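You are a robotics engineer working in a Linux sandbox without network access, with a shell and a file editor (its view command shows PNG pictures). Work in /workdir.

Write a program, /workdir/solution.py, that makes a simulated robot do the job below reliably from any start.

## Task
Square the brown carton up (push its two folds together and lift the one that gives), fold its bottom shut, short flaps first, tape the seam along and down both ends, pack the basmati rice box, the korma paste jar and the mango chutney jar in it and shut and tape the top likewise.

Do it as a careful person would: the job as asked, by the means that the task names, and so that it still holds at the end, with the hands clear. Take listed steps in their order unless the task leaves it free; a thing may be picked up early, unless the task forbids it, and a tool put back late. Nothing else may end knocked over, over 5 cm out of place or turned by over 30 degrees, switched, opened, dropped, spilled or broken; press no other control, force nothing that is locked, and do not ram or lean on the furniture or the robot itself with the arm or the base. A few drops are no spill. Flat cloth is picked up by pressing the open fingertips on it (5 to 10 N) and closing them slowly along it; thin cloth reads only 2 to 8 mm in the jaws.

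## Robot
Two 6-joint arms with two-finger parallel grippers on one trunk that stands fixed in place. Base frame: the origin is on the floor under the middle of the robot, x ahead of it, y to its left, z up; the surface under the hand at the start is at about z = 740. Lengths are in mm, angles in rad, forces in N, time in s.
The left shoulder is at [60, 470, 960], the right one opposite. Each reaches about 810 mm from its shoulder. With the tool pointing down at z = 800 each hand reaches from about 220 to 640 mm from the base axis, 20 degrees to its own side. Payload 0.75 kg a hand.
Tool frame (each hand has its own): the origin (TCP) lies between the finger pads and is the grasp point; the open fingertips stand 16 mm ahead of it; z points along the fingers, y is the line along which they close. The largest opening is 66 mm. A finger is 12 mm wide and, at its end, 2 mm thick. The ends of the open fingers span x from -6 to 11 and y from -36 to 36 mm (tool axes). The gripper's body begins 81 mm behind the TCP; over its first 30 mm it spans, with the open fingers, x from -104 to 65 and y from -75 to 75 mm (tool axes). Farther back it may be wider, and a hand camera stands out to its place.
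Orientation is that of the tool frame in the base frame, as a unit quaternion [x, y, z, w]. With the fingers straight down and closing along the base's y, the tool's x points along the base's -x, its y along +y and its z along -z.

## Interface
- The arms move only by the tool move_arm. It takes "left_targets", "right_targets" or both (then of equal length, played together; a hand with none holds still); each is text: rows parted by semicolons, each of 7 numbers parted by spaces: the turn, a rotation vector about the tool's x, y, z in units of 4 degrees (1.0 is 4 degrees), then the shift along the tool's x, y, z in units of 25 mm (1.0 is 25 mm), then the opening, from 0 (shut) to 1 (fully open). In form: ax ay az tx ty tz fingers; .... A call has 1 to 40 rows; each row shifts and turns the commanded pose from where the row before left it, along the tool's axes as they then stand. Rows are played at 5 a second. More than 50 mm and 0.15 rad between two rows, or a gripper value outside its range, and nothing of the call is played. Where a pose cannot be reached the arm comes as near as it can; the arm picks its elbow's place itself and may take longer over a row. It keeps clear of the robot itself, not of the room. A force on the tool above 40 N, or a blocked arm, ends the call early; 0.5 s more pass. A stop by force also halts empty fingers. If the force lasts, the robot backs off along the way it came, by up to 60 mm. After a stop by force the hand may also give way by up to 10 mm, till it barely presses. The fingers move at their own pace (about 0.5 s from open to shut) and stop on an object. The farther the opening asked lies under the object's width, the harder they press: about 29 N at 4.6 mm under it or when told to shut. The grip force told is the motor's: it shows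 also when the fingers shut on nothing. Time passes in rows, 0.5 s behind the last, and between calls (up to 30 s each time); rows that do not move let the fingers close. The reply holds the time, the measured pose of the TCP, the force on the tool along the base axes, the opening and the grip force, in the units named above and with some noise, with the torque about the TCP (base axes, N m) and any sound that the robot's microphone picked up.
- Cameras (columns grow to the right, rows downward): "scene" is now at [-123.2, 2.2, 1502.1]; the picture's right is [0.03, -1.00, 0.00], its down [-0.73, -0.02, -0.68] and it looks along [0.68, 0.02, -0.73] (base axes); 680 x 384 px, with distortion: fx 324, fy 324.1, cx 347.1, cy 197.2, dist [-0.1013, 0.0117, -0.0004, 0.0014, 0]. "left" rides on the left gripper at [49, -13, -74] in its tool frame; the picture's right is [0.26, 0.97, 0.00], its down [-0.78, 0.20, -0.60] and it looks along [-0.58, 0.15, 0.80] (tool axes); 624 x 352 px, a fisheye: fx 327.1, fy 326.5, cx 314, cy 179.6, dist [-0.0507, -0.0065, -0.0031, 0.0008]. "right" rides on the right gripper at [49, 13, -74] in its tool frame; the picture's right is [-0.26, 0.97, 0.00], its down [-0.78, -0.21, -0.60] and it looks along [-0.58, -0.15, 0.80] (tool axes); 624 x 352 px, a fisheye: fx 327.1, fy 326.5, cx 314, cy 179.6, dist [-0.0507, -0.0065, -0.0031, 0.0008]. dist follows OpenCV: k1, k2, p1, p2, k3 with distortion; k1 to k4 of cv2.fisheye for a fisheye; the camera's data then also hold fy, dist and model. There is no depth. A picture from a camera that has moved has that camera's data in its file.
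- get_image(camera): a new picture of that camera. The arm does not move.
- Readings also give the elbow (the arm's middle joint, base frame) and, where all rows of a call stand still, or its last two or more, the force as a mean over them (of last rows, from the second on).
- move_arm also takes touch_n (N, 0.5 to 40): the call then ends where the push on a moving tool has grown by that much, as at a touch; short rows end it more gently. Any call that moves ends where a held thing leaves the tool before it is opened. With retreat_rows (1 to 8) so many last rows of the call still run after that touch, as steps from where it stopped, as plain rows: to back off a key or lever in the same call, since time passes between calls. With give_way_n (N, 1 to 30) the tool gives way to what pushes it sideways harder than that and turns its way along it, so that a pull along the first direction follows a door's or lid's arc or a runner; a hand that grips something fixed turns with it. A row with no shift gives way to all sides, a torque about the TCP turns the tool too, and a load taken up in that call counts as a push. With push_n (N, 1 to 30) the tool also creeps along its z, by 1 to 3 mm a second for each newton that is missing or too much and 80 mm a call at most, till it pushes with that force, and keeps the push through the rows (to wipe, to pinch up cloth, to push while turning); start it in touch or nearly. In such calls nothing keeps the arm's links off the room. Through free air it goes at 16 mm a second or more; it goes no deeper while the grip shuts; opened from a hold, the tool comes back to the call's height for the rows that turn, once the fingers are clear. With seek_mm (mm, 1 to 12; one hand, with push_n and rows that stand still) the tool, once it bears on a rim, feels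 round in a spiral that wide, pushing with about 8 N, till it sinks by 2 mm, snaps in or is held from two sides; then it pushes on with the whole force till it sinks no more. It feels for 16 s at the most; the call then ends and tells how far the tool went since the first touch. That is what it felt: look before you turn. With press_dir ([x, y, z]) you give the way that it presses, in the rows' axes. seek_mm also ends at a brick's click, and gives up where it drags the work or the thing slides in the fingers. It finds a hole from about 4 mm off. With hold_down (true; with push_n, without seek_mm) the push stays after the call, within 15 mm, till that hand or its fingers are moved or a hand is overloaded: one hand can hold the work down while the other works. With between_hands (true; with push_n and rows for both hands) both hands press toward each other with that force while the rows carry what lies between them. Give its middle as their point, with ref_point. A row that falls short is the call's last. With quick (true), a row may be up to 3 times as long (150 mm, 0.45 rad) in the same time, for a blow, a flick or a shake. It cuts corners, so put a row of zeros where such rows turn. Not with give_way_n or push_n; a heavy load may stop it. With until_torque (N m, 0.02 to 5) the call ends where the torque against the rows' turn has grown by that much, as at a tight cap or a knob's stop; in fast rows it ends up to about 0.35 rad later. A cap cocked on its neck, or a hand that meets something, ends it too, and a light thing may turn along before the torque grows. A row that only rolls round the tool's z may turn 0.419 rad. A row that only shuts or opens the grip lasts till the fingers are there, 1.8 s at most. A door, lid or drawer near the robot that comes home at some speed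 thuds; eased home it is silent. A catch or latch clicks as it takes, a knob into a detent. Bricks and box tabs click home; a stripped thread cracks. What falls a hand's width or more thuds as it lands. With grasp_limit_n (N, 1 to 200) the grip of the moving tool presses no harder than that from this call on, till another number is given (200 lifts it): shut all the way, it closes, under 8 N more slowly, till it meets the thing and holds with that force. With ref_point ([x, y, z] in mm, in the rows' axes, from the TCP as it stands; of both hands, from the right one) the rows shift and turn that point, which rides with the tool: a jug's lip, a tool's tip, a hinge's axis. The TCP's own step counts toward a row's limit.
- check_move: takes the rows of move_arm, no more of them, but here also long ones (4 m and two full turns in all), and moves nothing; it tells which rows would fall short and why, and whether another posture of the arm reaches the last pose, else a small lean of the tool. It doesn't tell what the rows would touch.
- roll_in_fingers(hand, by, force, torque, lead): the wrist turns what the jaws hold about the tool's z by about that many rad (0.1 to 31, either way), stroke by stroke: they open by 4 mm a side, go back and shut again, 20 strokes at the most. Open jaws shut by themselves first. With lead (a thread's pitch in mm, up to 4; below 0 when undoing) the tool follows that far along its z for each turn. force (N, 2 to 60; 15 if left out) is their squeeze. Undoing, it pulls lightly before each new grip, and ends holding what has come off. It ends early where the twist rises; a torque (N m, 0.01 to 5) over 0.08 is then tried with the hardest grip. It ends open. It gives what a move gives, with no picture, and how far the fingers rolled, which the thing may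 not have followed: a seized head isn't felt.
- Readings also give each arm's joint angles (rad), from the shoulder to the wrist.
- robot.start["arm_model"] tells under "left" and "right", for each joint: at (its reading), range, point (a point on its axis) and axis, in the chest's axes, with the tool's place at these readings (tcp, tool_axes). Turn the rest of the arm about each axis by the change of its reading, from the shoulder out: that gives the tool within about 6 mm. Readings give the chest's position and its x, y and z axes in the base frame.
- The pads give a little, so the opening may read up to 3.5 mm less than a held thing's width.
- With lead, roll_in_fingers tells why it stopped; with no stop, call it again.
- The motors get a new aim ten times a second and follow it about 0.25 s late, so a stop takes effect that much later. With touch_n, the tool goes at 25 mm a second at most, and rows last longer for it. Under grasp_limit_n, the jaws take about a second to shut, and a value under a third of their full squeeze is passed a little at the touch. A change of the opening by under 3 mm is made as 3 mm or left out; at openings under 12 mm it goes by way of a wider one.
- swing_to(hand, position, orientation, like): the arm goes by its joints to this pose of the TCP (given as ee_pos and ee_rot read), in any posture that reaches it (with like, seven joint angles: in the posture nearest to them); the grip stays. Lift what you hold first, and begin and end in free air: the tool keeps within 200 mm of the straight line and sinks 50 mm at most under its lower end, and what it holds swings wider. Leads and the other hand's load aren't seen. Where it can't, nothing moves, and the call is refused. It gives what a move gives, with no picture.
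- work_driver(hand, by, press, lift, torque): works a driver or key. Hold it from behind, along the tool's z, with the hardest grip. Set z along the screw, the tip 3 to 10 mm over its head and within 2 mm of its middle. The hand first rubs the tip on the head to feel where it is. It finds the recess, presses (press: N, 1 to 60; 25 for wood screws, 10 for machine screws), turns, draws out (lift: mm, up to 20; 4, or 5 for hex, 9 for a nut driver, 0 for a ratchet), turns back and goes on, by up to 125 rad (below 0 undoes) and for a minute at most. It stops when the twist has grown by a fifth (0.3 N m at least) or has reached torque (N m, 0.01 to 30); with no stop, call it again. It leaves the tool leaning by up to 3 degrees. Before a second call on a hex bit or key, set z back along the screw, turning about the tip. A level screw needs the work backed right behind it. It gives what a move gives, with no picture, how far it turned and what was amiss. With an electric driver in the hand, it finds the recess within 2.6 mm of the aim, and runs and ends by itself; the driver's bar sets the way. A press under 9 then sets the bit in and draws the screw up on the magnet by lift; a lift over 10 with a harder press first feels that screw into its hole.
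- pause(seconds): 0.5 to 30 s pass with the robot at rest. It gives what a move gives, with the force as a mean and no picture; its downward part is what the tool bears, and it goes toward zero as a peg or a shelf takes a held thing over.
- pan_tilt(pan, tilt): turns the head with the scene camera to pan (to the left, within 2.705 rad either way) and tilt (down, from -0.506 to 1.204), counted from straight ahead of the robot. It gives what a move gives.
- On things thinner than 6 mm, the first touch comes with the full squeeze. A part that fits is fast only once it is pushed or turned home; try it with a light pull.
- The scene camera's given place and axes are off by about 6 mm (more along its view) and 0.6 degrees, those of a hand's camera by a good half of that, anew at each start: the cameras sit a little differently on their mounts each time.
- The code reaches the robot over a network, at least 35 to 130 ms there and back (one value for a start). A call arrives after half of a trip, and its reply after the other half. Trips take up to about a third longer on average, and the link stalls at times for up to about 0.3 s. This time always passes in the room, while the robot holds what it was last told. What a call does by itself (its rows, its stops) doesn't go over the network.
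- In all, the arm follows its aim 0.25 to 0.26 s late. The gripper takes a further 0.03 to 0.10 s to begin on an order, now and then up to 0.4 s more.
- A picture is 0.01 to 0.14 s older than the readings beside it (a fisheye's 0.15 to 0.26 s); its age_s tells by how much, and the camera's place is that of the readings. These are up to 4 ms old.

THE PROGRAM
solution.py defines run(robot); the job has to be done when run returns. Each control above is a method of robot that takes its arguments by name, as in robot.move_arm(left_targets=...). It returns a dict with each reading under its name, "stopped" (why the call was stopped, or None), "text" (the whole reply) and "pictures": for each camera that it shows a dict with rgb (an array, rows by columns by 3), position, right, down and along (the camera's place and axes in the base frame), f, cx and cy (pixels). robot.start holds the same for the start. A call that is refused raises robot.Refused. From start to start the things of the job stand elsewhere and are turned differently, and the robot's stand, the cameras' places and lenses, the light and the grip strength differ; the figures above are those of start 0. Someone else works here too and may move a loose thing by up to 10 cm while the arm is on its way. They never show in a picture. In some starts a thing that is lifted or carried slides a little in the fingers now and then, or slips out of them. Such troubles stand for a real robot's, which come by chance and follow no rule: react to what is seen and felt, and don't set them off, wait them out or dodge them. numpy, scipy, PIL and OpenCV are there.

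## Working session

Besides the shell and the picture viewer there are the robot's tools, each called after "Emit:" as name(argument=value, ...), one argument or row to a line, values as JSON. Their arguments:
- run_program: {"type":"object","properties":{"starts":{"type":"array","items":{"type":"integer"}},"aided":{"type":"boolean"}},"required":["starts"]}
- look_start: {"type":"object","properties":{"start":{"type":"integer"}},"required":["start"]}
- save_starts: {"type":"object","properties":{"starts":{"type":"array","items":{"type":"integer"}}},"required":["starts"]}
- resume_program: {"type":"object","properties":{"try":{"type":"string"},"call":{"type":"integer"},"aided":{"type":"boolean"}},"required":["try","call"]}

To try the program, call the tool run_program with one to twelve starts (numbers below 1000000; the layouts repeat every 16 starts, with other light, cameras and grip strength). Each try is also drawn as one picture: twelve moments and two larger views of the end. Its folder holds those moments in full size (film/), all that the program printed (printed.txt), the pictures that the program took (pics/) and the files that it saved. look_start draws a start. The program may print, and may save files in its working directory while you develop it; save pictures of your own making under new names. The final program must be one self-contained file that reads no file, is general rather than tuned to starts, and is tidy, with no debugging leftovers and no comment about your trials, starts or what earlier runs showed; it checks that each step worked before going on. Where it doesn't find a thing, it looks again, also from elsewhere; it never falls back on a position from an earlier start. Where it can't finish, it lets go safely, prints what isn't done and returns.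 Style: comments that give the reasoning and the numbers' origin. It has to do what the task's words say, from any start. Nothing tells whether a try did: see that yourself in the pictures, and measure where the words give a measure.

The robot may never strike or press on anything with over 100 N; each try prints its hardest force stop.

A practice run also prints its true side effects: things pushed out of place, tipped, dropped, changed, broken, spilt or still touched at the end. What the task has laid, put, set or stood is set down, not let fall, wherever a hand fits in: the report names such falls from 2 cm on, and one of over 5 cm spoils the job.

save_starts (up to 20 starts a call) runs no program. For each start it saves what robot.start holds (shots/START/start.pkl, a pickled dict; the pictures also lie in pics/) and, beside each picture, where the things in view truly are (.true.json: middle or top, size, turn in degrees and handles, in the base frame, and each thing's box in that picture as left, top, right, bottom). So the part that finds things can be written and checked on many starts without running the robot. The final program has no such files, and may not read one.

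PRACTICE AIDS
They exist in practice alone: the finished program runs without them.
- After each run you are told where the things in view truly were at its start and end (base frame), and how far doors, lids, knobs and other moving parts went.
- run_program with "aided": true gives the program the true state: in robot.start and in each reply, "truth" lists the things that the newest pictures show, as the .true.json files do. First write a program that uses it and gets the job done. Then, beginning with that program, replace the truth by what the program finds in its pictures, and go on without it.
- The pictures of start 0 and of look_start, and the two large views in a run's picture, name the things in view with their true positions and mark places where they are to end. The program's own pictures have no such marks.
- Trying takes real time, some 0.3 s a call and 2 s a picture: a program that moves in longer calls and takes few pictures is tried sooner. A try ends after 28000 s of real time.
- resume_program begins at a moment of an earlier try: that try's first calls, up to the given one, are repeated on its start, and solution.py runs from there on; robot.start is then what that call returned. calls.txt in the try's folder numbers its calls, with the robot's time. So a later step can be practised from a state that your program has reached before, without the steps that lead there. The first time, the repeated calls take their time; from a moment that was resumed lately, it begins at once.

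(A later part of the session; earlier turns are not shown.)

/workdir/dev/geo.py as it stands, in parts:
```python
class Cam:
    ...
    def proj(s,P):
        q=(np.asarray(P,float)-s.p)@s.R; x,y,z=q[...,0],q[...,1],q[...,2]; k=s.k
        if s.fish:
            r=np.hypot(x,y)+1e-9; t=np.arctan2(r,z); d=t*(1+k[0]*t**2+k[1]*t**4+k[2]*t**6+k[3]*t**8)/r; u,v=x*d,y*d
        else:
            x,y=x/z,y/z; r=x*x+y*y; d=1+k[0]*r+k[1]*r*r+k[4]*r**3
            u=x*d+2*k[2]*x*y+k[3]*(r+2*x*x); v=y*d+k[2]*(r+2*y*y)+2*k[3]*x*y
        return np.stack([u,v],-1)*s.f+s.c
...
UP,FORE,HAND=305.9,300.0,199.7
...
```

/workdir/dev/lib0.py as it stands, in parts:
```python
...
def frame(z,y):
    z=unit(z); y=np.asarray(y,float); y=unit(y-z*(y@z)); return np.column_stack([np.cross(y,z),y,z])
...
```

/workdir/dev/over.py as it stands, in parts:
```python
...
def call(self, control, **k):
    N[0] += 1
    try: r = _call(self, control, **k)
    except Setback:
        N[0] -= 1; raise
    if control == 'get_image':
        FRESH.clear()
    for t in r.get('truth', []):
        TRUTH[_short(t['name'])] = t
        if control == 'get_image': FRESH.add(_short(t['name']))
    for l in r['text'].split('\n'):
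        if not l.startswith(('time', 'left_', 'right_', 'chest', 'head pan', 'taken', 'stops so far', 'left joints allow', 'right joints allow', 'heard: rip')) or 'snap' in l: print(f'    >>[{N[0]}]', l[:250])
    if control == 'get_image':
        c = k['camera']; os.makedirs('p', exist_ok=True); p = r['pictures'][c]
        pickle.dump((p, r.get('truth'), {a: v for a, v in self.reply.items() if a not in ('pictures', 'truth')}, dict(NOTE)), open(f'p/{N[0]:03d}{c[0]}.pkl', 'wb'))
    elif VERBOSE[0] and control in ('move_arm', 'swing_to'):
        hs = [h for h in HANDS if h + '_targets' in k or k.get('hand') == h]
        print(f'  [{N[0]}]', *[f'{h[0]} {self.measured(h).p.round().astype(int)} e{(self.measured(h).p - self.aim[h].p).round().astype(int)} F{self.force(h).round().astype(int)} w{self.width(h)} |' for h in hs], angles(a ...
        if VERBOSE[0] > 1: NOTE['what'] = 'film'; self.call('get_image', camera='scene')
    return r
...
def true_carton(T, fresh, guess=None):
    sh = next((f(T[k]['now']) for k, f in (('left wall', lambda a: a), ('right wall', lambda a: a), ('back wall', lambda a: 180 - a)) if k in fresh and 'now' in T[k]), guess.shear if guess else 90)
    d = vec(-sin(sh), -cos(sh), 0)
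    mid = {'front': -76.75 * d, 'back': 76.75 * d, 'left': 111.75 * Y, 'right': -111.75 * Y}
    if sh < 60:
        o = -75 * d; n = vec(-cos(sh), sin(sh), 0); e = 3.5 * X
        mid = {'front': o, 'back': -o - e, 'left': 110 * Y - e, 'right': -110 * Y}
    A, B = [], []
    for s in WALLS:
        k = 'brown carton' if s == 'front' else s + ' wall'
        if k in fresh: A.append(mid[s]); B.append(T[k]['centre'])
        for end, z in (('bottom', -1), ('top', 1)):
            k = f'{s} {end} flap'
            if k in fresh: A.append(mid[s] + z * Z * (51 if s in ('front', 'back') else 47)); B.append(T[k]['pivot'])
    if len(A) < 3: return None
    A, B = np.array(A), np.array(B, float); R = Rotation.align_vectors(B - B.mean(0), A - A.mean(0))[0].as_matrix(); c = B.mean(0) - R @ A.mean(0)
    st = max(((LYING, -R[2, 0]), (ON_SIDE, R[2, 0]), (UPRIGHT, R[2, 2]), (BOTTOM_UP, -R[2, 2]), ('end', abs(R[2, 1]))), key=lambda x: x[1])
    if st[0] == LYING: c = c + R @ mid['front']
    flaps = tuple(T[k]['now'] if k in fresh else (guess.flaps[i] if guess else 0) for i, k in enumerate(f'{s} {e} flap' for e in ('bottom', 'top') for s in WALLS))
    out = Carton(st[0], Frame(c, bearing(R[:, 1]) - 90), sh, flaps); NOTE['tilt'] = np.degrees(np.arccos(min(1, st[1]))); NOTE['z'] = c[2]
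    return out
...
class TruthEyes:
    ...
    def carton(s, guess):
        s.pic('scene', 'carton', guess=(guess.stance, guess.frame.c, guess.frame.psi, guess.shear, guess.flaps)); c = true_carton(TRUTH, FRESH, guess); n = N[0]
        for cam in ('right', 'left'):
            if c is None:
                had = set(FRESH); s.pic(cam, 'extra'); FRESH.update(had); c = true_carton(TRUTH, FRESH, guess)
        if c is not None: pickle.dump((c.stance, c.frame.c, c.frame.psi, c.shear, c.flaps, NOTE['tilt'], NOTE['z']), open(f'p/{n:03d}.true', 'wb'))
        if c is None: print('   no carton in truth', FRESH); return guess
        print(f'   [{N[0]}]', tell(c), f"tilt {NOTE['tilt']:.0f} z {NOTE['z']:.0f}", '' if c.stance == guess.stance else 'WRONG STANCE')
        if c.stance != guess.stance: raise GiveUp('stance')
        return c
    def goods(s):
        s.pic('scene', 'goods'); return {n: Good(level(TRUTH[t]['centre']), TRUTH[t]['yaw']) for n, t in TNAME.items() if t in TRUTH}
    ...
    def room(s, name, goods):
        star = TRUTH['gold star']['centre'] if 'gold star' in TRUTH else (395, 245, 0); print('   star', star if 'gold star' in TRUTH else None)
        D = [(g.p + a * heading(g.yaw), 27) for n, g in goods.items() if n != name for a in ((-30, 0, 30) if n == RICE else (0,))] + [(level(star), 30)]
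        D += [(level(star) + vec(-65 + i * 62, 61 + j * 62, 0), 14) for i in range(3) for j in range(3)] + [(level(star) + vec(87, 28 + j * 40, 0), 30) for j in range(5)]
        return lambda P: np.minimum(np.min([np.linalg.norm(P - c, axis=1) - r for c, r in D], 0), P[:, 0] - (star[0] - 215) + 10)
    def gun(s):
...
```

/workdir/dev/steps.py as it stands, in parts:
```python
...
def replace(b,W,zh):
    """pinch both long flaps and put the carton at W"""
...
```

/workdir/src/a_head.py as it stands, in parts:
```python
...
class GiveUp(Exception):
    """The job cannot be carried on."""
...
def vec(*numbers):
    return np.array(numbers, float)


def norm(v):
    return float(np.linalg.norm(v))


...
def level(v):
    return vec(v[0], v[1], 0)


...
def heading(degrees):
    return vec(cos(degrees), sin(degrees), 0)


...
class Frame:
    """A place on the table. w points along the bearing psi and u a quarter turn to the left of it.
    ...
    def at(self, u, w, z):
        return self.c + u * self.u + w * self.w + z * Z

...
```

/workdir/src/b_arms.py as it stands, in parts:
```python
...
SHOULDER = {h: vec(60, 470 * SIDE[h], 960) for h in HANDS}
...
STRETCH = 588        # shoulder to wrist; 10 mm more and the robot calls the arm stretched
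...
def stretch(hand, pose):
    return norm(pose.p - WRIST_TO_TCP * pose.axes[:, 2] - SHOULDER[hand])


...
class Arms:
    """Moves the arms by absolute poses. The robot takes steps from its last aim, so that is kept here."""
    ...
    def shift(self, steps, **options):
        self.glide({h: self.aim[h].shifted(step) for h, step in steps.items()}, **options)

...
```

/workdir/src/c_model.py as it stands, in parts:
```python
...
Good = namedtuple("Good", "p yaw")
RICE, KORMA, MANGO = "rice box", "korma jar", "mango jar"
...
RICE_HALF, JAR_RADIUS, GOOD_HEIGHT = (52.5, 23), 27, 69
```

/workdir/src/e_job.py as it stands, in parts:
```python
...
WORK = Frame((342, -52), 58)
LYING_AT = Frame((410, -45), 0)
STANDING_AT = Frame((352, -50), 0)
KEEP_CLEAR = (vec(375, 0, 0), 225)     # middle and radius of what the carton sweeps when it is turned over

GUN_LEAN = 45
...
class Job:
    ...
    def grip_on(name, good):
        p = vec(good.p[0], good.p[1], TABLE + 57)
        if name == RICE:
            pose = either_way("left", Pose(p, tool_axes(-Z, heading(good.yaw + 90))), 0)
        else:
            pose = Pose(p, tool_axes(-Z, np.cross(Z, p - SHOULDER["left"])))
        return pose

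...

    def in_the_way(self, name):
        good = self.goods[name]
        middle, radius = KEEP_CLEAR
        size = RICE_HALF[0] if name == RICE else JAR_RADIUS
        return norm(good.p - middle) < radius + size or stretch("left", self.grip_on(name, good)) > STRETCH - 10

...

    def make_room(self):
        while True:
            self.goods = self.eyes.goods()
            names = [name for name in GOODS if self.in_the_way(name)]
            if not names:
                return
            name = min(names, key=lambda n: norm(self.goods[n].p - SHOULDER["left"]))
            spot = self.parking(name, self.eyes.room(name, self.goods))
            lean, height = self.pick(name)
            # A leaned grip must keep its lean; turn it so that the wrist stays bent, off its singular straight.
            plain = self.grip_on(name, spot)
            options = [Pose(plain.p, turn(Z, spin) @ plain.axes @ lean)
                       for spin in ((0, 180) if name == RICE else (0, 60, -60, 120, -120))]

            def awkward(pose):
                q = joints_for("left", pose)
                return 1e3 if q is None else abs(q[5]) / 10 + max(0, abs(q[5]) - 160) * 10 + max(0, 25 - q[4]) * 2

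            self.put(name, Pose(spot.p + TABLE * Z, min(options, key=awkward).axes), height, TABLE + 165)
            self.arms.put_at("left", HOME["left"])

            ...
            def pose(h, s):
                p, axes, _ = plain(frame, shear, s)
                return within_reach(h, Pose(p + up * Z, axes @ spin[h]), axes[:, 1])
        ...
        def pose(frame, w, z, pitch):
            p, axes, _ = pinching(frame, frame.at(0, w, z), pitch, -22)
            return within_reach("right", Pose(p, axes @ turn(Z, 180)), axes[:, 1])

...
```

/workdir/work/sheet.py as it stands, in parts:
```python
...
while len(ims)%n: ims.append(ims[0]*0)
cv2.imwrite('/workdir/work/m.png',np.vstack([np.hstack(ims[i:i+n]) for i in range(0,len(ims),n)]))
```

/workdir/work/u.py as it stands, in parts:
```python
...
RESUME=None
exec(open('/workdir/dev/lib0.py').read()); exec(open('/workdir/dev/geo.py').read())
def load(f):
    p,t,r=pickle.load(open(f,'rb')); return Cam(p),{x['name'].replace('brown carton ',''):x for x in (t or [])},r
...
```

```bash
cd /workdir && ./lg 170 | grep -v '^  File'
```

```text
#### 085_start2
== 0 begin @0 t=0 real 0
   [12] lying [ 400.7 -248.2] psi -12.3 sh 2 flaps [0 0 0 0 0 0 0 0] tilt 0 z 742 
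== 1 make_room @12 t=16 real 20
   star [395.0, 245.0, 777.0]
  [14] l [306 196 981] e[-6  2 -6] F[-5  6  0] w65.9 | 
  [15] l [310 196 842] e[-2  2 -2] F[ 0 -1  5] w65.9 | 
  [16] l [310 197 840] e[-3  5 -5] F[-6  6  1] w65.9 | 
  [17] l [313 194 840] e[-2  5 -5] F[-6  5  0] w65.9 | 
     korma jar [312.0, 194.0, 773.0] 125.0 0 was [312. 194.]
  [19] l [315 190 800] e[ 0  0 -2] F[1 0 4] w65.9 | 
  [20] l [312 194 796] e[-1  0 -3] F[ 2 -3  2] w65.9 | 
  [21] l [310 193 796] e[-2  0 -3] F[ 2 -2  7] w48.2 | 
  [22] l [307 198 889] e[ -5   5 -16] F[ 1 -2 -8] w43.6 | 
  [23] l [262 243 898] e[ 2  3 -7] F[ 7 -6 -3] w43.6 | 
  [24] l [260 243 869] e[ 0  3 -2] F[2 1 2] w43.6 | 
  [25] l [258 242 867] e[-2  5 -4] F[-4  5 -1] w43.6 | 
  [26] l [259 240 866] e[-3  4 -4] F[-4  5 -2] w43.6 | 
  [27] l [261 237 825] e[-1  2 -1] F[ 1 -1  2] w43.6 | 
  [28] l [261 237 806] e[-1  2 -1] F[ 2 -1  3] w43.6 | 
  [29] l [260 236 802] e[-2  1 -1] F[ 2 -1  5] w43.6 | 
  [30] l [261 236 801] e[-1  0  2] F[ 0  2 17] w43.6 | 
  [31] l [261 236 802] e[-1  0  3] F[-2  2 -1] w54.7 | 
  [32] l [257 239 894] e[ -5   4 -12] F[ 0  0 -7] w54.7 | 
  [33] l [ 299  469 1052] e[ 37 234 147] F[ 1 -1 -6] w54.7 | 
   star [395.0, 245.0, 777.0]
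  [35] l [400  42 978] e[ 0  0 -9] F[-10  14  -3] w65.9 | 
  [36] l [400  43 841] e[ 0  1 -4] F[ 0 -2  4] w65.9 | 
     rice box [400.0, 42.0, 773.0] 103.0 0 was [400.  42.]
  [38] l [398  45 796] e[-2  3 -5] F[0 0 3] w65.9 | lw=2
  [39] l [398  44 796] e[-2  2 -6] F[-1  2  3] w43.9 | lw=2
  [40] l [395  47 874] e[ -5   5 -31] F[ 2 -4 -9] w43.9 | lw=2
  [41] l [567 274 890] e[ -3   4 -15] F[-12   5  -5] w43.9 | lw=2
  [42] l [569 274 865] e[-1  4 -6] F[2 0 2] w43.9 | lw=2
  [43] l [568 269 861] e[ -3   3 -10] F[-16   6  -2] w43.9 | lw=2
  [44] l [568 268 818] e[-3  1 -8] F[ 1 -1  2] w43.9 | lw=2
  [45] l [569 267 811] e[-2  1 -2] F[ 4 -1 10] w43.9 | lw=2
  [46] l [569 267 811] e[-2  1  2] F[ 6 -3 16] w43.9 | lw=2
  [47] l [570 267 811] e[-1  1  2] F[ 8 -3  0] w55.1 | lw=2
  [48] l [566 270 880] e[ -5   3 -25] F[ 2 -1 -6] w54.7 | lw=2
  [49] l [ 302  469 1056] e[-269  203  151] F[8 0 3] w54.7 | lw=2
   star [395.0, 245.0, 777.0]
  [51] l [615 270 976] e[ -5   1 -11] F[-15   6  -3] w65.9 | 
  [52] l [613 270 836] e[-7  2 -8] F[-19   6   0] w65.9 | 
    arms.settle({"left": hover.p}, weights=(1, 1, 0))
    self.shift(misses, step=8, rest=1)
    self.glide({h: self.aim[h].shifted(step) for h, step in steps.items()}, **options)
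    self.play({h: path[1:] + path[-1:] * rest for h, path in paths.items()}, **options)
    raise Setback(f"the {hand} arm cannot follow its way to {path[-1].p.round()}")
<run_path>.Setback: the left arm cannot follow its way to [627. 268. 845.]
#### 085_start10
== 0 begin @0 t=0 real 0
   no carton in truth {'inside', 'red candle', 'basmati rice box', 'brown carton', 'mango chutney jar', 'red tape gun', 'korma paste jar', 'white candle', 'gold star', 'w
== 1 make_room @14 t=16 real 23
   star [445.0, 395.0, 777.0]
  [16] l [445 243 980] e[-2  2 -7] F[-9  5 -2] w65.9 | 
  [17] l [445 242 842] e[-2  1 -3] F[ 2 -1  3] w65.9 | 
     mango jar [447.0, 241.0, 773.0] -113.0 0 was [447. 241.]
  [19] l [446 242 798] e[-1  1 -3] F[1 0 4] w65.9 | lw=2
  [20] l [446 242 797] e[-1  2 -3] F[-3  2  8] w46.4 | lw=2
  [21] l [443 244 884] e[ -4   4 -22] F[ 1 -1 -9] w43.6 | lw=2
  [22] l [339 261 894] e[ -1   1 -11] F[ 9 -6 -4] w43.6 | lw=2
  [23] l [338 259 870] e[-2 -1 -2] F[0 0 3] w43.6 | lw=2
  [24] l [339 261 825] e[-1  1 -2] F[1 0 3] w43.6 | lw=2
  [25] l [338 262 807] e[-2  2 -3] F[ 0 -1  2] w43.6 | lw=2
  [26] l [338 261 804] e[-2  1 -1] F[ 2 -1  2] w43.6 | lw=2
  [27] l [339 261 802] e[-1  1  0] F[0 0 8] w43.2 | lw=2
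  [28] l [339 261 801] e[-1  1  4] F[-4  4 20] w43.2 | lw=2
  [29] l [338 262 796] e[-2  2 -1] F[0 0 4] w54.4 | lw=2
  [30] l [335 265 892] e[ -5   5 -13] F[ 2  0 -6] w54.4 | lw=2
  [31] l [ 299  468 1052] e[-41 208 147] F[ 2  0 -5] w54.4 | lw=2
   star [445.0, 395.0, 777.0]
  [33] l [605 168 977] e[ -5   3 -10] F[-14   9  -2] w65.9 | 
  [34] l [608 168 835] e[ -2   3 -10] F[-18  10   1] w65.9 | 
  [35] l [610 166 834] e[ -2   4 -11] F[-18  10   0] w65.9 | 
     korma jar [610.0, 165.0, 773.0] 123.0 0 was [610. 165.]
  [37] l [611 166 800] e[-2  3 -7] F[-2  2  3] w65.9 | lw=2
  [38] l [611 166 800] e[-1  3 -8] F[-1  0  7] w45.7 | lw=2
  [39] l [609 167 872] e[ -3   4 -33] F[ 23 -13  -3] w44.3 | lw=2
  [40] l [454 253 891] e[ -6   3 -14] F[11 -6 -4] w44.3 | lw=2
  [41] l [458 252 871] e[-2  2 -4] F[0 0 3] w44.3 | lw=2
  [42] l [458 251 867] e[-5  3 -8] F[-8  5 -2] w44.3 | lw=2
  [43] l [460 250 866] e[-5  3 -8] F[-8  4 -2] w44.3 | lw=2
  [44] l [462 249 824] e[-4  2 -5] F[2 0 2] w44.3 | lw=2
  [45] l [462 249 810] e[-3  2 -4] F[1 0 3] w44.3 | lw=2
  [46] l [462 249 806] e[-3  2 -5] F[0 0 2] w44.3 | lw=2
  [47] l [462 248 802] e[-3  1 -4] F[ 0 -1  5] w44.3 | lw=2
  [48] l [463 248 802] e[-2  1 -1] F[-1  1 10] w44.3 | lw=2
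  [49] l [463 249 800] e[-2  2 -3] F[1 0 4] w55.1 | lw=2
  [50] l [460 251 888] e[ -5   4 -17] F[ 2 -2 -7] w55.1 | lw=2
  [51] l [ 302  469 1056] e[-163  222  151] F[7 0 3] w55.1 | lw=2
== 2 open_up @52 t=70 real 121
   no carton in truth {'inside', 'red candle', 'basmati rice box', 'brown carton', 'mango chutney jar', 'red tape gun', 'korma paste jar', 'white candle', 'gold star', 'w
  [56] l [332 176 898] e[-3  3 -2] F[0 0 4] w0.0 | r [ 308 -375  899] e[ 0 -2 -1] F[1 0 4] w0.0 | 
  [57] l [408  95 782] e[-2  3 -3] F[ 1 -1  4] w0.0 | r [ 409 -334  782] e[-1 -1 -3] F[3 1 5] w0.0 | 
  [58] l [409  94 781] e[-3  5 -7] F[-8  7  2] w0.0 | r [ 409 -334  782] e[-2 -3 -6] F[ 0  1 -1] w0.0 | 
  [59] l [410  94 783] e[-4  6 -9] F[-7  6  3] w0.0 | r [ 406 -334  781] e[ -6  -4 -10] F[ 2  0 -4] w0.0 | 
  [60] r [ 408 -332  783] e[ -8  -3 -11] F[-2  0 -6] w0.0 | 
  [61] l [410  74 756] e[-3  6 -7] F[-8  7  4] w0.0 | r [ 409 -313  761] e[-7 -4 -5] F[-6 -3  4] w0.0 | 
  [62] l [410  72 755] e[25 33 -1] F[-12  28  22] w0.0 | r [ 415 -312  760] e[ 10 -31  -4] F[  0 -16  11] w0.0 | 
    >>[63] stopped in row 28 (right hand): the arm was blocked; the commanded pose is now the measured one
  [63] l [411  72 755] e[ 6 13 -4] F[2 0 2] w0.0 | r [ 432 -292  876] e[ 21 -67 -22] F[6 1 2] w0.0 | 
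    getattr(job, Job.STEPS[i])()
    through(*[poses(met, *stage) for stage in ((8, 15), (20, 15), (32, 11), (45, 7), (60, 5))], step=6, rest=1)
    arms.glide({h: [way[h].shifted(offset[h]) for way in ways] for h in HANDS}, **options)
    self.play({h: path[1:] + path[-1:] * rest for h, path in paths.items()}, **options)
    raise Setback(reply["stopped"] or "an arm fell short of its way")
<run_path>.Setback: stopped in row 28 (right hand): the arm was blocked; the commanded pose is now the measured one
```

```bash
cd /workdir && python3 - <<'E'
p='dev/over.py'; s=open(p).read()
s=s.replace('''    if len(A) < 3: return None
''','''    if 'brown carton' in fresh and 'inside' in fresh:
        C = vec(*T['brown carton']['centre']); y = heading(T['brown carton']['yaw']); y = y * np.sign(y @ (guess.frame.u if guess else Y))
        A += [mid['front'] + vec(-76.5, 0, -45), mid['front'] + 100 * Y]; B += [T['inside']['top'], C + 100 * y]
    if len(A) < 3: return None
''')
s=s.replace('''        for cam in ('right', 'left'):
            if c is None:''','''        for cam in ('right',):
            if c is None or (guess.shear < 80 and not FRESH & {'left wall', 'right wall', 'back wall'}):''')
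s=s.replace('''+ [(level(star) + vec(87, 28 + j * 40, 0), 30) for j in range(5)]''','''+ [(level(star) + vec(87, 28 + j * 40, 0), 30) for j in range(5)] + [(level(star) + vec(165, 28 + j * 40, 0), 30) for j in range(7)]''')
open(p,'w').write(s)
p='work/dry2.py'; s=open(p).read(); print(s)
E
```

```text
"""kinematic dry run of the built solution.py: no physics, the eyes see what is expected"""
import sys,pickle,glob,json,os,numpy as np
os.makedirs('/tmp/dry',exist_ok=True); os.chdir('/tmp/dry')
exec(open('/workdir/solution.py').read())
def dry(n):
    start=pickle.load(open(f'/workdir/shots/{n}/start.pkl','rb'))
    for f in glob.glob(f'/workdir/shots/{n}/pics/*.true.json'):
        for t in json.load(open(f))['things']: TRUTH[_short(t['name'])]=t; FRESH.add(_short(t['name']))
    class R: pass
    r=R(); r.start=start
    Arms.call=lambda s,c,**k:dict(stopped=None,text='')
    Arms.measured=lambda s,h:s.aim[h]._replace(grip=None) if hasattr(s,'aim') else HOME[h]
    Arms.width=lambda s,h:45 if h=='left' else 22
    job=Job(r); e=job.eyes=TruthEyes(job.arms); flat=true_carton(TRUTH,FRESH); t=TRUTH['inside']; flat=Carton(LYING,Frame(vec(*t['top'])+45*heading(t['yaw']+90),t['yaw']+90),2,(0,)*8)
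    e.flat_carton=lambda:flat; e.carton=lambda g:g; e.good_under_hand=lambda n,g:g; e.roller=lambda g:g
    e.gun=lambda:Frame(flat.frame.c+vec(5,-410,0),10); g0=e.goods(); e.goods=lambda:dict(g0)
    pk=job.parking
    def parking(nm,room):
        r=g0[nm]=pk(nm,room); out.append(f'{nm[0]}{r.p[:2]}{r.yaw}'); return r
    job.parking=parking; out=[]
    for s in Job.STEPS:
        try: getattr(job,s)()
        except (Setback,GiveUp) as x:
            tb=[l for l in traceback.format_exc().splitlines() if 'line' in l and 'File' in l]; print(n,s,x,[l.split('line ')[1] for l in tb[1:]])
            job.arms.aim={h:HOME[h].gripping(0) for h in HANDS}
    print(n,*out)
for n in (map(int,sys.argv[1:]) if sys.argv[1:] else range(16)): TRUTH.clear(); FRESH.clear(); dry(n)
```

View /workdir/runs/085_start2/film.png

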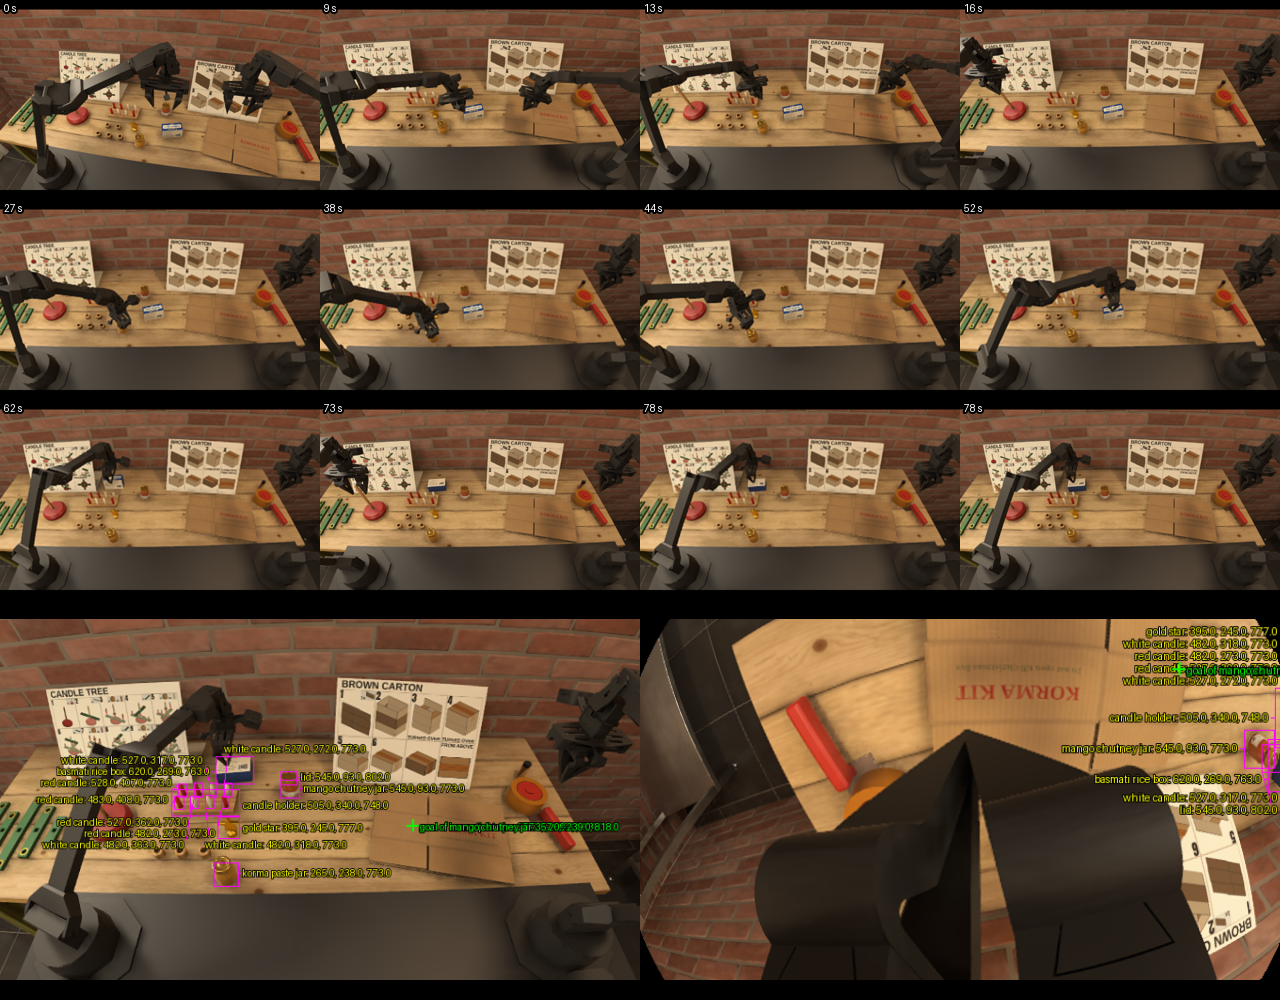

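```bash
cd /workdir && cat > work/lay2.py <<'E'
import sys,pickle,glob,json,numpy as np,cv2
exec(open('/workdir/src/a_head.py').read()); V=vec
exec(open('/workdir/dev/geo.py').read().split('UP,FORE')[0])
T=[]
for n in range(16):
    st=pickle.load(open(f'shots/{n}/start.pkl','rb')); c=Cam(st['pictures']['scene'])
    x,y=np.mgrid[720:150:-2.5,560:-200:-2.5]; uv=c.proj(np.stack([x,y,0*x+740],-1)).astype(np.float32)
    im=cv2.remap(c.rgb,uv[...,0],uv[...,1],cv2.INTER_LINEAR)[...,::-1].copy()
    P=lambda p:(int((560-p[1])/2.5),int((720-p[0])/2.5))
    th={}
    for f in glob.glob(f'shots/{n}/pics/*.true.json'):
        for t in json.load(open(f))['things']: th[t['name']]=t
    for k in ('basmati rice box','korma paste jar','mango chutney jar'):
        if k in th: t=th[k]; cv2.polylines(im,[np.int32([P(np.array(t['centre'])+a*t['size'][0]/2*heading(t['yaw'])+b*t['size'][1]/2*heading(t['yaw']+90)) for a,b in ((1,1),(1,-1),(-1,-1),(-1,1))])],True,(255,0,0),1)
    W=Frame((342,-52),58)
    cv2.polylines(im,[np.int32([P(W.at(u,w,0)) for u,w in ((112,-80),(112,170),(-112,170),(-112,-80))])],True,(0,255,0),1)
    cv2.polylines(im,[np.int32([P(p) for p in ((283,85),(537,85),(537,-200),(283,-200))])],True,(0,255,255),1)
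    cv2.circle(im,P((375,0)),90,(0,0,255),1); cv2.circle(im,P((60,470)),int(577/2.5),(255,0,255),1)
    cv2.putText(im,str(n),(5,20),0,.7,(255,255,255),2); T.append(im)
cv2.imwrite('work/m.png',np.vstack([np.hstack(T[i*4:i*4+4]) for i in range(4)]))
E
python3 work/lay2.py
```

```text
(no output)
```

View /workdir/work/m.png

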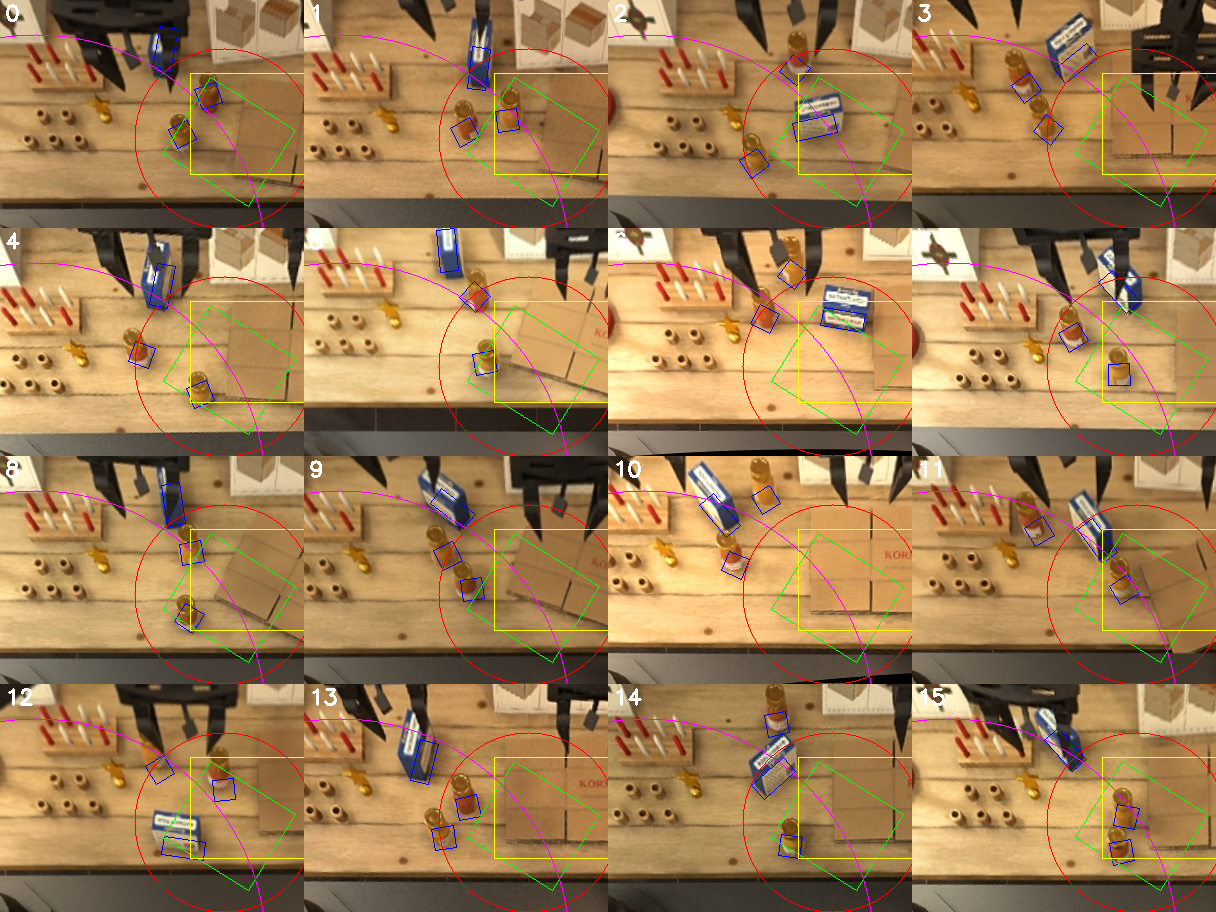

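```bash
cd /workdir && python3 - <<'E'
p='src/e_job.py'; s=open(p).read()
s=s.replace('''KEEP_CLEAR = (vec(375, 0, 0), 225)     # middle and radius of what the carton sweeps when it is turned over
''','''# What the carton and the left fingers sweep: while it lies, and while it is turned over.
SWEPT = ([LYING_AT.at(u, w, 0) for u in (-300, 135) for w in (-127, 127)]
         + [WORK.at(u, w, 0) for u in (-120, 120) for w in (-90, 170)])
''')
a=s.index("    def in_the_way"); b=s.index("    def make_room")
s=s[:a]+'''    def off_the_work(self, points):
        """How far each point lies outside what the work sweeps, the flat carton's present place included."""
        corners = SWEPT + [self.carton.frame.at(135, w, 0) for w in (-127, 127)]
        hull = cv2.convexHull(np.float32(corners)[:, :2].copy())
        return np.array([-cv2.pointPolygonTest(hull, (p[0], p[1]), True) for p in points])

    def in_the_way(self, name):
        good = self.goods[name]
        return (self.off_the_work(discs(name, good.p, good.yaw)).min() < JAR_RADIUS + 22
                or stretch("left", self.grip_on(name, good)) > STRETCH + 5)

    def parking(self, name, room):
        """The roomiest spot near the work, and outside it, where the hand can take the thing from straight above."""
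        x, y = np.mgrid[260:620:8, 100:520:8]
        spots = np.stack([x.ravel(), y.ravel(), 0 * x.ravel()], 1).astype(float)
        reach = np.linalg.norm(spots - level(SHOULDER["left"]), axis=1)
        spots = spots[(reach > 235) & (reach < 570)]
        best = None
        for yaw in (90, 135, 0) if name == RICE else (0,):
            outside = np.min([self.off_the_work(disc) for disc in discs(name, spots, yaw)], 0) - JAR_RADIUS
            free = np.min([room(disc) for disc in discs(name, spots, yaw)], 0) - JAR_RADIUS
            cost = outside + 10 * np.maximum(0, 30 - free) + 1e4 * ((outside < 36) | (free < 10))
            if best is None or cost.min() < best[0]:
                best = cost.min(), Good(spots[cost.argmin()], yaw)
        if best[0] >= 1e4:
            raise GiveUp(f"there is no room to put the {name} aside")
        return best[1]

'''+s[b:]
s=s.replace('''                return 1e3 if q is None else abs(q[5]) / 10 + max(0, abs(q[5]) - 160) * 10 + max(0, 25 - q[4]) * 2''','''                if q is None or (pose.p - 104 * pose.axes[:, 0])[0] < 200:
                    return 1e3
                return abs(q[5]) / 10 + max(0, abs(q[5]) - 160) * 10 + max(0, 25 - q[4]) * 2''')
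open(p,'w').write(s)
p='src/c_model.py'; s=open(p).read()
s+='''

def discs(name, middle, yaw):
    """Middles of the jar-sized discs that cover a thing: the rice box counts as three in a row."""
    return [middle + along * heading(yaw) for along in ((-32, 0, 32) if name == RICE else (0,))]
'''
open(p,'w').write(s)
p='dev/over.py'; s=open(p).read()
a=s.index("        D += [(level(star) + vec(-65"); b=s.index("        return lambda P")
s=s[:a]+'''        D += [(level(star) + vec(-65 + i * 62, 61 + 31 * i + j * 62, 0), 15) for i in range(2) for j in range(3)] + [(level(star) + vec(90 + 20 * i, 25 + j * 20, 0), 22) for j in range(8) for i in range(3)] + [(level(star) + vec(235, 150 + j * 40, 0), 30) for j in range(7)]
'''+s[b:]
open(p,'w').write(s)
p='work/dry2.py'; s=open(p).read()
s=s.replace("    Arms.width=","    Arms.set_down=lambda s,h,z:s.shift({h:Z*(z-4-s.aim[h].p[2])})\n    Arms.width=")
open(p,'w').write(s)
E
./bld last=4 loud=2:1,3:1; python3 work/dry2.py 2>&1 | grep -v star | cut -c1-150
```

```text
0 k[412. 196.]0 m[300. 212.]0 r[540. 188.]90
1 m[300. 212.]0 k[460. 188.]0 r[260. 316.]90
2 k[300. 212.]0 r[500. 180.]0 m[260. 292.]0
3 r[524. 172.]0
4 k[300. 212.]0 r[524. 172.]0
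5 k[300. 212.]0 m[516. 164.]0 r[260. 316.]90
6 r[300. 244.]90 k[372. 212.]0
7 m[300. 212.]0 k[516. 164.]0 r[260. 316.]90
8 m[412. 196.]0 k[300. 212.]0 r[540. 188.]90
9 m[364. 212.]0 r[556. 196.]90
10 k[516. 164.]0
11 k[300. 212.]0 r[260. 316.]90
12 r[260. 220.]135 m[260. 324.]0
13 m[516. 164.]0
14 k[300. 212.]0 r[500. 180.]0 m[260. 292.]0
15 m[364. 212.]0 k[276. 196.]0
```

Emit:
run_program(
  starts=[10,2],
  aided=true,
)

```text
start 10: the program ran to its end; ended at 68 s after 48 calls; force stops 0; side effects: kit carton right is still touched; kit carton left is still touched; picture: runs/086_start10/film.png
truly, at the start (base frame, mm): brown carton middle [445.0, -55.0, 742.0], turned -90.0 degrees; basmati rice box middle [572.0, 280.0, 773.0], turned 40.0 degrees; brown carton inside top [400.0, -55.0, 818.0], turned -90.0 degrees; korma paste jar middle [610.0, 165.0, 773.0], turned 123.0 degrees; mango chutney jar middle [447.0, 241.0, 773.0], turned -113.0 degrees; brown carton left bottom flap middle [360.0, -20.0, 748.0], turned to 0.0 degrees (shut 90.0, open 0.0); brown carton front bottom flap middle [356.0, -55.0, 742.0], turned to 0.0 degrees (shut 90.0, open 0.0); lid middle [447.0, 241.0, 802.0], turned -113.0 degrees; brown carton left wall middle [445.0, -20.0, 748.0], turned to 2.0 degrees (shut 90.0, open 0.0); brown carton back bottom flap middle [356.0, -205.0, 751.0], turned to 0.0 degrees (shut 90.0, open 0.0); brown carton back wall middle [445.0, -205.0, 751.0], turned to 178.0 degrees (shut 90.0, open 0.0); brown carton left top flap middle [530.0, -20.0, 748.0], turned to 0.0 degrees (shut 90.0, open 0.0); brown carton front top flap middle [534.0, -55.0, 742.0], turned to 0.0 degrees (shut 90.0, open 0.0); gold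 star middle [445.0, 395.0, 777.0], turned -90.0 degrees; brown carton back top flap middle [534.0, -205.0, 751.0], turned to 0.0 degrees (shut 90.0, open 0.0); wooden bead middle [380.0, 456.0, 752.0], turned 90.0 degrees
truly, at the end (base frame, mm): brown carton middle [454.0, -47.0, 777.0], turned -86.0 degrees; basmati rice box middle [572.0, 280.0, 773.0], turned 40.0 degrees; brown carton inside top [408.0, -26.0, 850.0], turned -86.0 degrees; korma paste jar middle [518.0, 162.0, 773.0], turned 124.0 degrees; mango chutney jar middle [447.0, 241.0, 773.0], turned -113.0 degrees; brown carton left wall middle [452.0, -12.0, 772.0], turned to 2.0 degrees (shut 90.0, open 0.0); brown carton right wall middle [467.0, -221.0, 839.0], turned to 2.0 degrees (shut 90.0, open 0.0); brown carton right bottom flap middle [382.0, -227.0, 839.0], turned to -0.0 degrees (shut 90.0, open 0.0); brown carton left top flap middle [537.0, -6.0, 772.0], turned to 0.0 degrees (shut 90.0, open 0.0); brown carton left bottom flap middle [367.0, -18.0, 772.0], turned to 0.0 degrees (shut 90.0, open 0.0); brown carton back wall middle [465.0, -186.0, 834.0], turned to 178.0 degrees (shut 90.0, open 0.0); lid middle [518.0, 162.0, 802.0], turned 124.0 degrees; brown carton back bottom flap middle [376.0, -193.0, 834.0], turned to 0.0 degrees (shut 90.0, open 0.0); brown carton front top flap middle [543.0, -41.0, 777.0], turned to 0.0 degrees (shut 90.0, open 0.0); brown carton front bottom flap middle [366.0, -54.0, 777.0], turned to -0.0 degrees (shut 90.0, open 0.0); brown carton back top flap middle [553.0, -180.0, 834.0], turned to 0.0 degrees (shut 90.0, open 0.0)
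truly, parts that move: brown carton left bottom flap turns from 90 (shut) to 0 (open) degrees: 0 at the start, 0 to 0 on the way, 0 at the end; brown carton front bottom flap turns from 90 (shut) to 0 (open) degrees: 0 at the start, 0 to 0 on the way, -0 at the end; brown carton left wall turns from 90 (shut) to 0 (open) degrees: 2 at the start, 2 to 2 on the way, 2 at the end; brown carton back bottom flap turns from 90 (shut) to 0 (open) degrees: 0 at the start, 0 to 0 on the way, 0 at the end; brown carton back wall turns from 90 (shut) to 0 (open) degrees: 178 at the start, 178 to 178 on the way, 178 at the end; brown carton left top flap turns from 90 (shut) to 0 (open) degrees: 0 at the start, 0 to 0 on the way, 0 at the end; brown carton front top flap turns from 90 (shut) to 0 (open) degrees: 0 at the start, 0 to 0 on the way, 0 at the end; brown carton back top flap turns from 90 (shut) to 0 (open) degrees: 0 at the start, 0 to 0 on the way, 0 at the end

start 2: the program ran to its end; ended at 148 s after 87 calls; force stops 0; side effects: none; picture: runs/086_start2/film.png
truly, at the start (base frame, mm): brown carton middle [401.0, -248.0, 742.0], turned -102.0 degrees; basmati rice box middle [400.0, 42.0, 773.0], turned 103.0 degrees; brown carton inside top [357.0, -239.0, 818.0], turned -102.0 degrees; korma paste jar middle [312.0, 194.0, 773.0], turned 125.0 degrees; mango chutney jar middle [545.0, 93.0, 773.0], turned -130.0 degrees; lid middle [312.0, 194.0, 802.0], turned 125.0 degrees; brown carton left bottom flap middle [325.0, -196.0, 748.0], turned to 0.0 degrees (shut 90.0, open 0.0); brown carton front bottom flap middle [314.0, -229.0, 742.0], turned to 0.0 degrees (shut 90.0, open 0.0); brown carton left wall middle [408.0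, -214.0, 748.0], turned to 2.0 degrees (shut 90.0, open 0.0); gold star middle [395.0, 245.0, 777.0], turned -90.0 degrees; brown carton back bottom flap middle [282.0, -376.0, 751.0], turned to 0.0 degrees (shut 90.0, open 0.0); lid middle [545.0, 93.0, 802.0], turned -130.0 degrees; brown carton left top flap middle [491.0, -232.0, 748.0], turned to 0.0 degrees (shut 90.0, open 0.0); brown carton front top flap middle [487.0, -267.0, 742.0], turned to 0.0 degrees (shut 90.0, open 0.0); brown carton back wall middle [369.0, -395.0, 751.0], turned to 178.0 degrees (shut 90.0, open 0.0); wooden bead middle [330.0, 306.0, 752.0], turned 90.0 degrees
truly, at the end (base frame, mm): brown carton middle [422.0, -31.0, 742.0], turned -95.0 degrees; basmati rice box middle [503.0, 183.0, 773.0], turned 179.0 degrees; brown carton inside top [377.0, -28.0, 818.0], turned -95.0 degrees; korma paste jar middle [302.0, 217.0, 773.0], turned 122.0 degrees; mango chutney jar middle [261.0, 296.0, 773.0], turned -139.0 degrees; brown carton back bottom flap middle [321.0, -160.0, 807.0], turned to 0.0 degrees (shut 90.0, open 0.0); brown carton right bottom flap middle [321.0, -202.0, 773.0], turned to -0.0 degrees (shut 90.0, open 0.0); brown carton back wall middle [410.0, -168.0, 807.0], turned to 155.7 degrees (shut 90.0, open 0.0); brown carton front bottom flap middle [333.0, -24.0, 742.0], turned to 0.2 degrees (shut 90.0, open 0.0); brown carton left bottom flap middle [341.0, 18.0, 776.0], turned to 0.0 degrees (shut 90.0, open 0.0); brown carton back top flap middle [498.0, -175.0, 807.0], turned to 0.0 degrees (shut 90.0, open 0.0); brown carton left wall middle [425.0, 11.0, 776.0], turned to 24.3 degrees (shut 90.0, open 0.0); wooden bead middle [330.0, 430.0, 752.0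], turned 90.0 degrees; brown carton left top flap middle [510.0, 3.0, 776.0], turned to 0.0 degrees (shut 90.0, open 0.0); lid middle [261.0, 296.0, 802.0], turned -139.0 degrees; wooden bead middle [330.0, 368.0, 752.0], turned 90.0 degrees
truly, parts that move: brown carton left bottom flap turns from 90 (shut) to 0 (open) degrees: 0 at the start, 0 to 0 on the way, 0 at the end; brown carton front bottom flap turns from 90 (shut) to 0 (open) degrees: 0 at the start, 0 to 0.2 on the way, 0.2 at the end; brown carton left wall turns from 90 (shut) to 0 (open) degrees: 2 at the start, 2 to 72.2 on the way, 24.3 at the end; brown carton back bottom flap turns from 90 (shut) to 0 (open) degrees: 0 at the start, 0 to 0 on the way, 0 at the end; brown carton left top flap turns from 90 (shut) to 0 (open) degrees: 0 at the start, 0 to 0 on the way, 0 at the end; brown carton front top flap turns from 90 (shut) to 0 (open) degrees: 0 at the start, 0 to 0.4 on the way, 0.3 at the end; brown carton back wall turns from 90 (shut) to 0 (open) degrees: 178 at the start, 107.9 to 178 on the way, 155.7 at the end; brown carton back top flap turns from 90 (shut) to 0 (open) degrees: 0 at the start, 0 to 0 on the way, 0 at the end
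```

```bash
cd /workdir && ./lg 170 | grep -v '^  File'
```

```text
#### 086_start2
== 0 begin @0 t=0 real 0
   [12] lying [ 400.7 -248.2] psi -12.3 sh 2 flaps [0 0 0 0 0 0 0 0] tilt 0 z 742 
== 1 make_room @12 t=16 real 22
   star [395.0, 245.0, 777.0]
     korma jar [312.0, 194.0, 773.0] 125.0 0 was [312. 194.]
   star [395.0, 245.0, 777.0]
     rice box [400.0, 42.0, 773.0] 103.0 0 was [400.  42.]
   star [395.0, 245.0, 777.0]
     mango jar [545.0, 93.0, 773.0] -130.0 0 was [545.  93.]
== 2 open_up @69 t=105 real 164
   [70] lying [ 400.7 -248.2] psi -12.3 sh 2 flaps [0 0 0 0 0 0 0 0] tilt 0 z 742 
  [71] l [370  13 889] e[ -5   2 -11] F[-6  8  1] w0.0 | r [ 232 -506  900] e[0 1 0] F[0 0 4] w0.0 | 
  [72] l [433 -74 774] e[ -4   6 -12] F[-11  14   4] w0.0 | r [ 338 -528  786] e[-1  1  1] F[ 2 -1  4] w0.0 | 
  [73] l [438 -81 785] e[ -3   4 -12] F[-14  17   3] w0.0 | 
  [74] l [ 437 -100  759] e[ 0  5 -9] F[-6  8  5] w0.0 | r [ 349 -476  753] e[-2  0 -3] F[ 0 -1  3] w0.0 | 
  [75] l [ 445 -105  758] e[63 40  1] F[ 9 10 15] w0.0 | r [ 350 -474  752] e[ -2 -19  -2] F[ -1 -16  10] w0.0 | 
  [76] l [ 442 -102  759] e[22 15 -3] F[4 2 4] w0.0 | r [ 365 -403  880] e[-2 -8 -8] F[-1 -4 -2] w0.0 | 
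  [77] l [402  54 757] e[-4 -4 -7] F[  9 -10   1] w0.0 | r [ 404 -238  880] e[ -2 -10  -8] F[-8 -8  1] w0.0 | 
  [78] l [432  86 760] e[22 24 -4] F[ 1 12  8] w0.0 | r [ 430 -201  898] e[ 23 -45 -12] F[ -8 -25   0] w0.0 | 
  [79] l [405  96 757] e[ -4   4 -16] F[10 -8 -5] w0.0 | r [ 404 -276  899] e[ -3   0 -10] F[10  3 -3] w0.0 | 
  [80] l [334 172 951] e[-1 -1 -9] F[ 9 -7  0] w0.0 | r [ 311 -329  954] e[ 0  1 -6] F[ 7  4 -2] w0.0 | 
  [81] l [ 302  468 1056] e[-33 296  96] F[ 8 -1  3] w0.0 | 
  [82] r [ 299 -469 1052] e[ -12 -139   92] F[ 0  0 -6] w0.0 | 
   [84] lying [422.1 -31.2] psi -4.8 sh 32 flaps [0 0 0 0 0 0 0 0] tilt 0 z 742 
== 3 stand_up @84 t=143 real 234
  [85] r [ 256 -144  944] e[-2  1 -1] F[-1  1  3] w65.9 | 
    >>[86] right hand out of reach, approached as far as the arm can: row 6 (row 6: the arm would meet the robot's body; short by 13.0 mm and 0.0 rad)
  [86] r [ 257 -146  846] e[-1 -1 11] F[-1  1  3] w65.9 | 
Traceback (most recent call last):
<run_path>.Setback: an arm fell short of its way
#### 086_start10
== 0 begin @0 t=0 real 0
   [13] lying [445.1 -55. ] psi 0.0 sh 2 flaps [0 0 0 0 0 0 0 0] tilt 0 z 742 
== 1 make_room @13 t=16 real 21
   star [445.0, 395.0, 777.0]
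     korma jar [610.0, 165.0, 773.0] 123.0 0 was [610. 165.]
== 2 open_up @37 t=48 real 75
   [39] lying [445.1 -55. ] psi 0.0 sh 2 flaps [0 0 0 0 0 0 0 0] tilt 0 z 742 
  [40] l [360 169 897] e[-8  9 -3] F[-6  5  1] w0.0 | r [ 339 -378  901] e[-2  0  1] F[2 0 5] w0.0 | 
  [41] l [445  85 782] e[ 0  3 -3] F[2 0 4] w0.0 | r [ 445 -344  782] e[ 0 -1 -3] F[1 0 4] w0.0 | 
  [42] l [443  83 781] e[-2  3 -7] F[-4  4  0] w0.0 | r [ 445 -343  782] e[ 0 -1 -6] F[ 4  0 -2] w0.0 | 
  [43] l [444  83 784] e[-2  4 -8] F[-9  8  1] w0.0 | r [ 444 -343  781] e[ -2  -1 -10] F[ 6  2 -5] w0.0 | 
  [44] r [ 441 -343  781] e[ -6  -1 -14] F[ 3  1 -7] w0.0 | 
  [45] l [445  66 755] e[-2  6 -8] F[-8  8  4] w0.0 | r [ 440 -324  762] e[-8 -2 -4] F[-8 -2  4] w0.0 | 
  [46] l [446  64 755] e[30 38 -1] F[-4 21 21] w0.0 | r [ 446 -320  761] e[ 10 -32  -4] F[  0 -14  11] w0.0 | 
    >>[47] stopped in row 30 (right hand): the arm was blocked; the commanded pose is now the measured one
  [47] l [446  64 755] e[ 9 15 -4] F[-1  0  0] w0.0 | r [ 465 -300  881] e[ 23 -64 -18] F[6 1 2] w0.0 | 
    getattr(job, Job.STEPS[i])()
    through(*[poses(met, *stage) for stage in ((8, 15), (20, 15), (32, 11), (45, 7), (60, 5))], step=6, rest=1)
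    arms.glide({h: [way[h].shifted(offset[h]) for way in ways] for h in HANDS}, **options)
    self.play({h: path[1:] + path[-1:] * rest for h, path in paths.items()}, **options)
    raise Setback(reply["stopped"] or "an arm fell short of its way")
<run_path>.Setback: stopped in row 30 (right hand): the arm was blocked; the commanded pose is now the measured one
```

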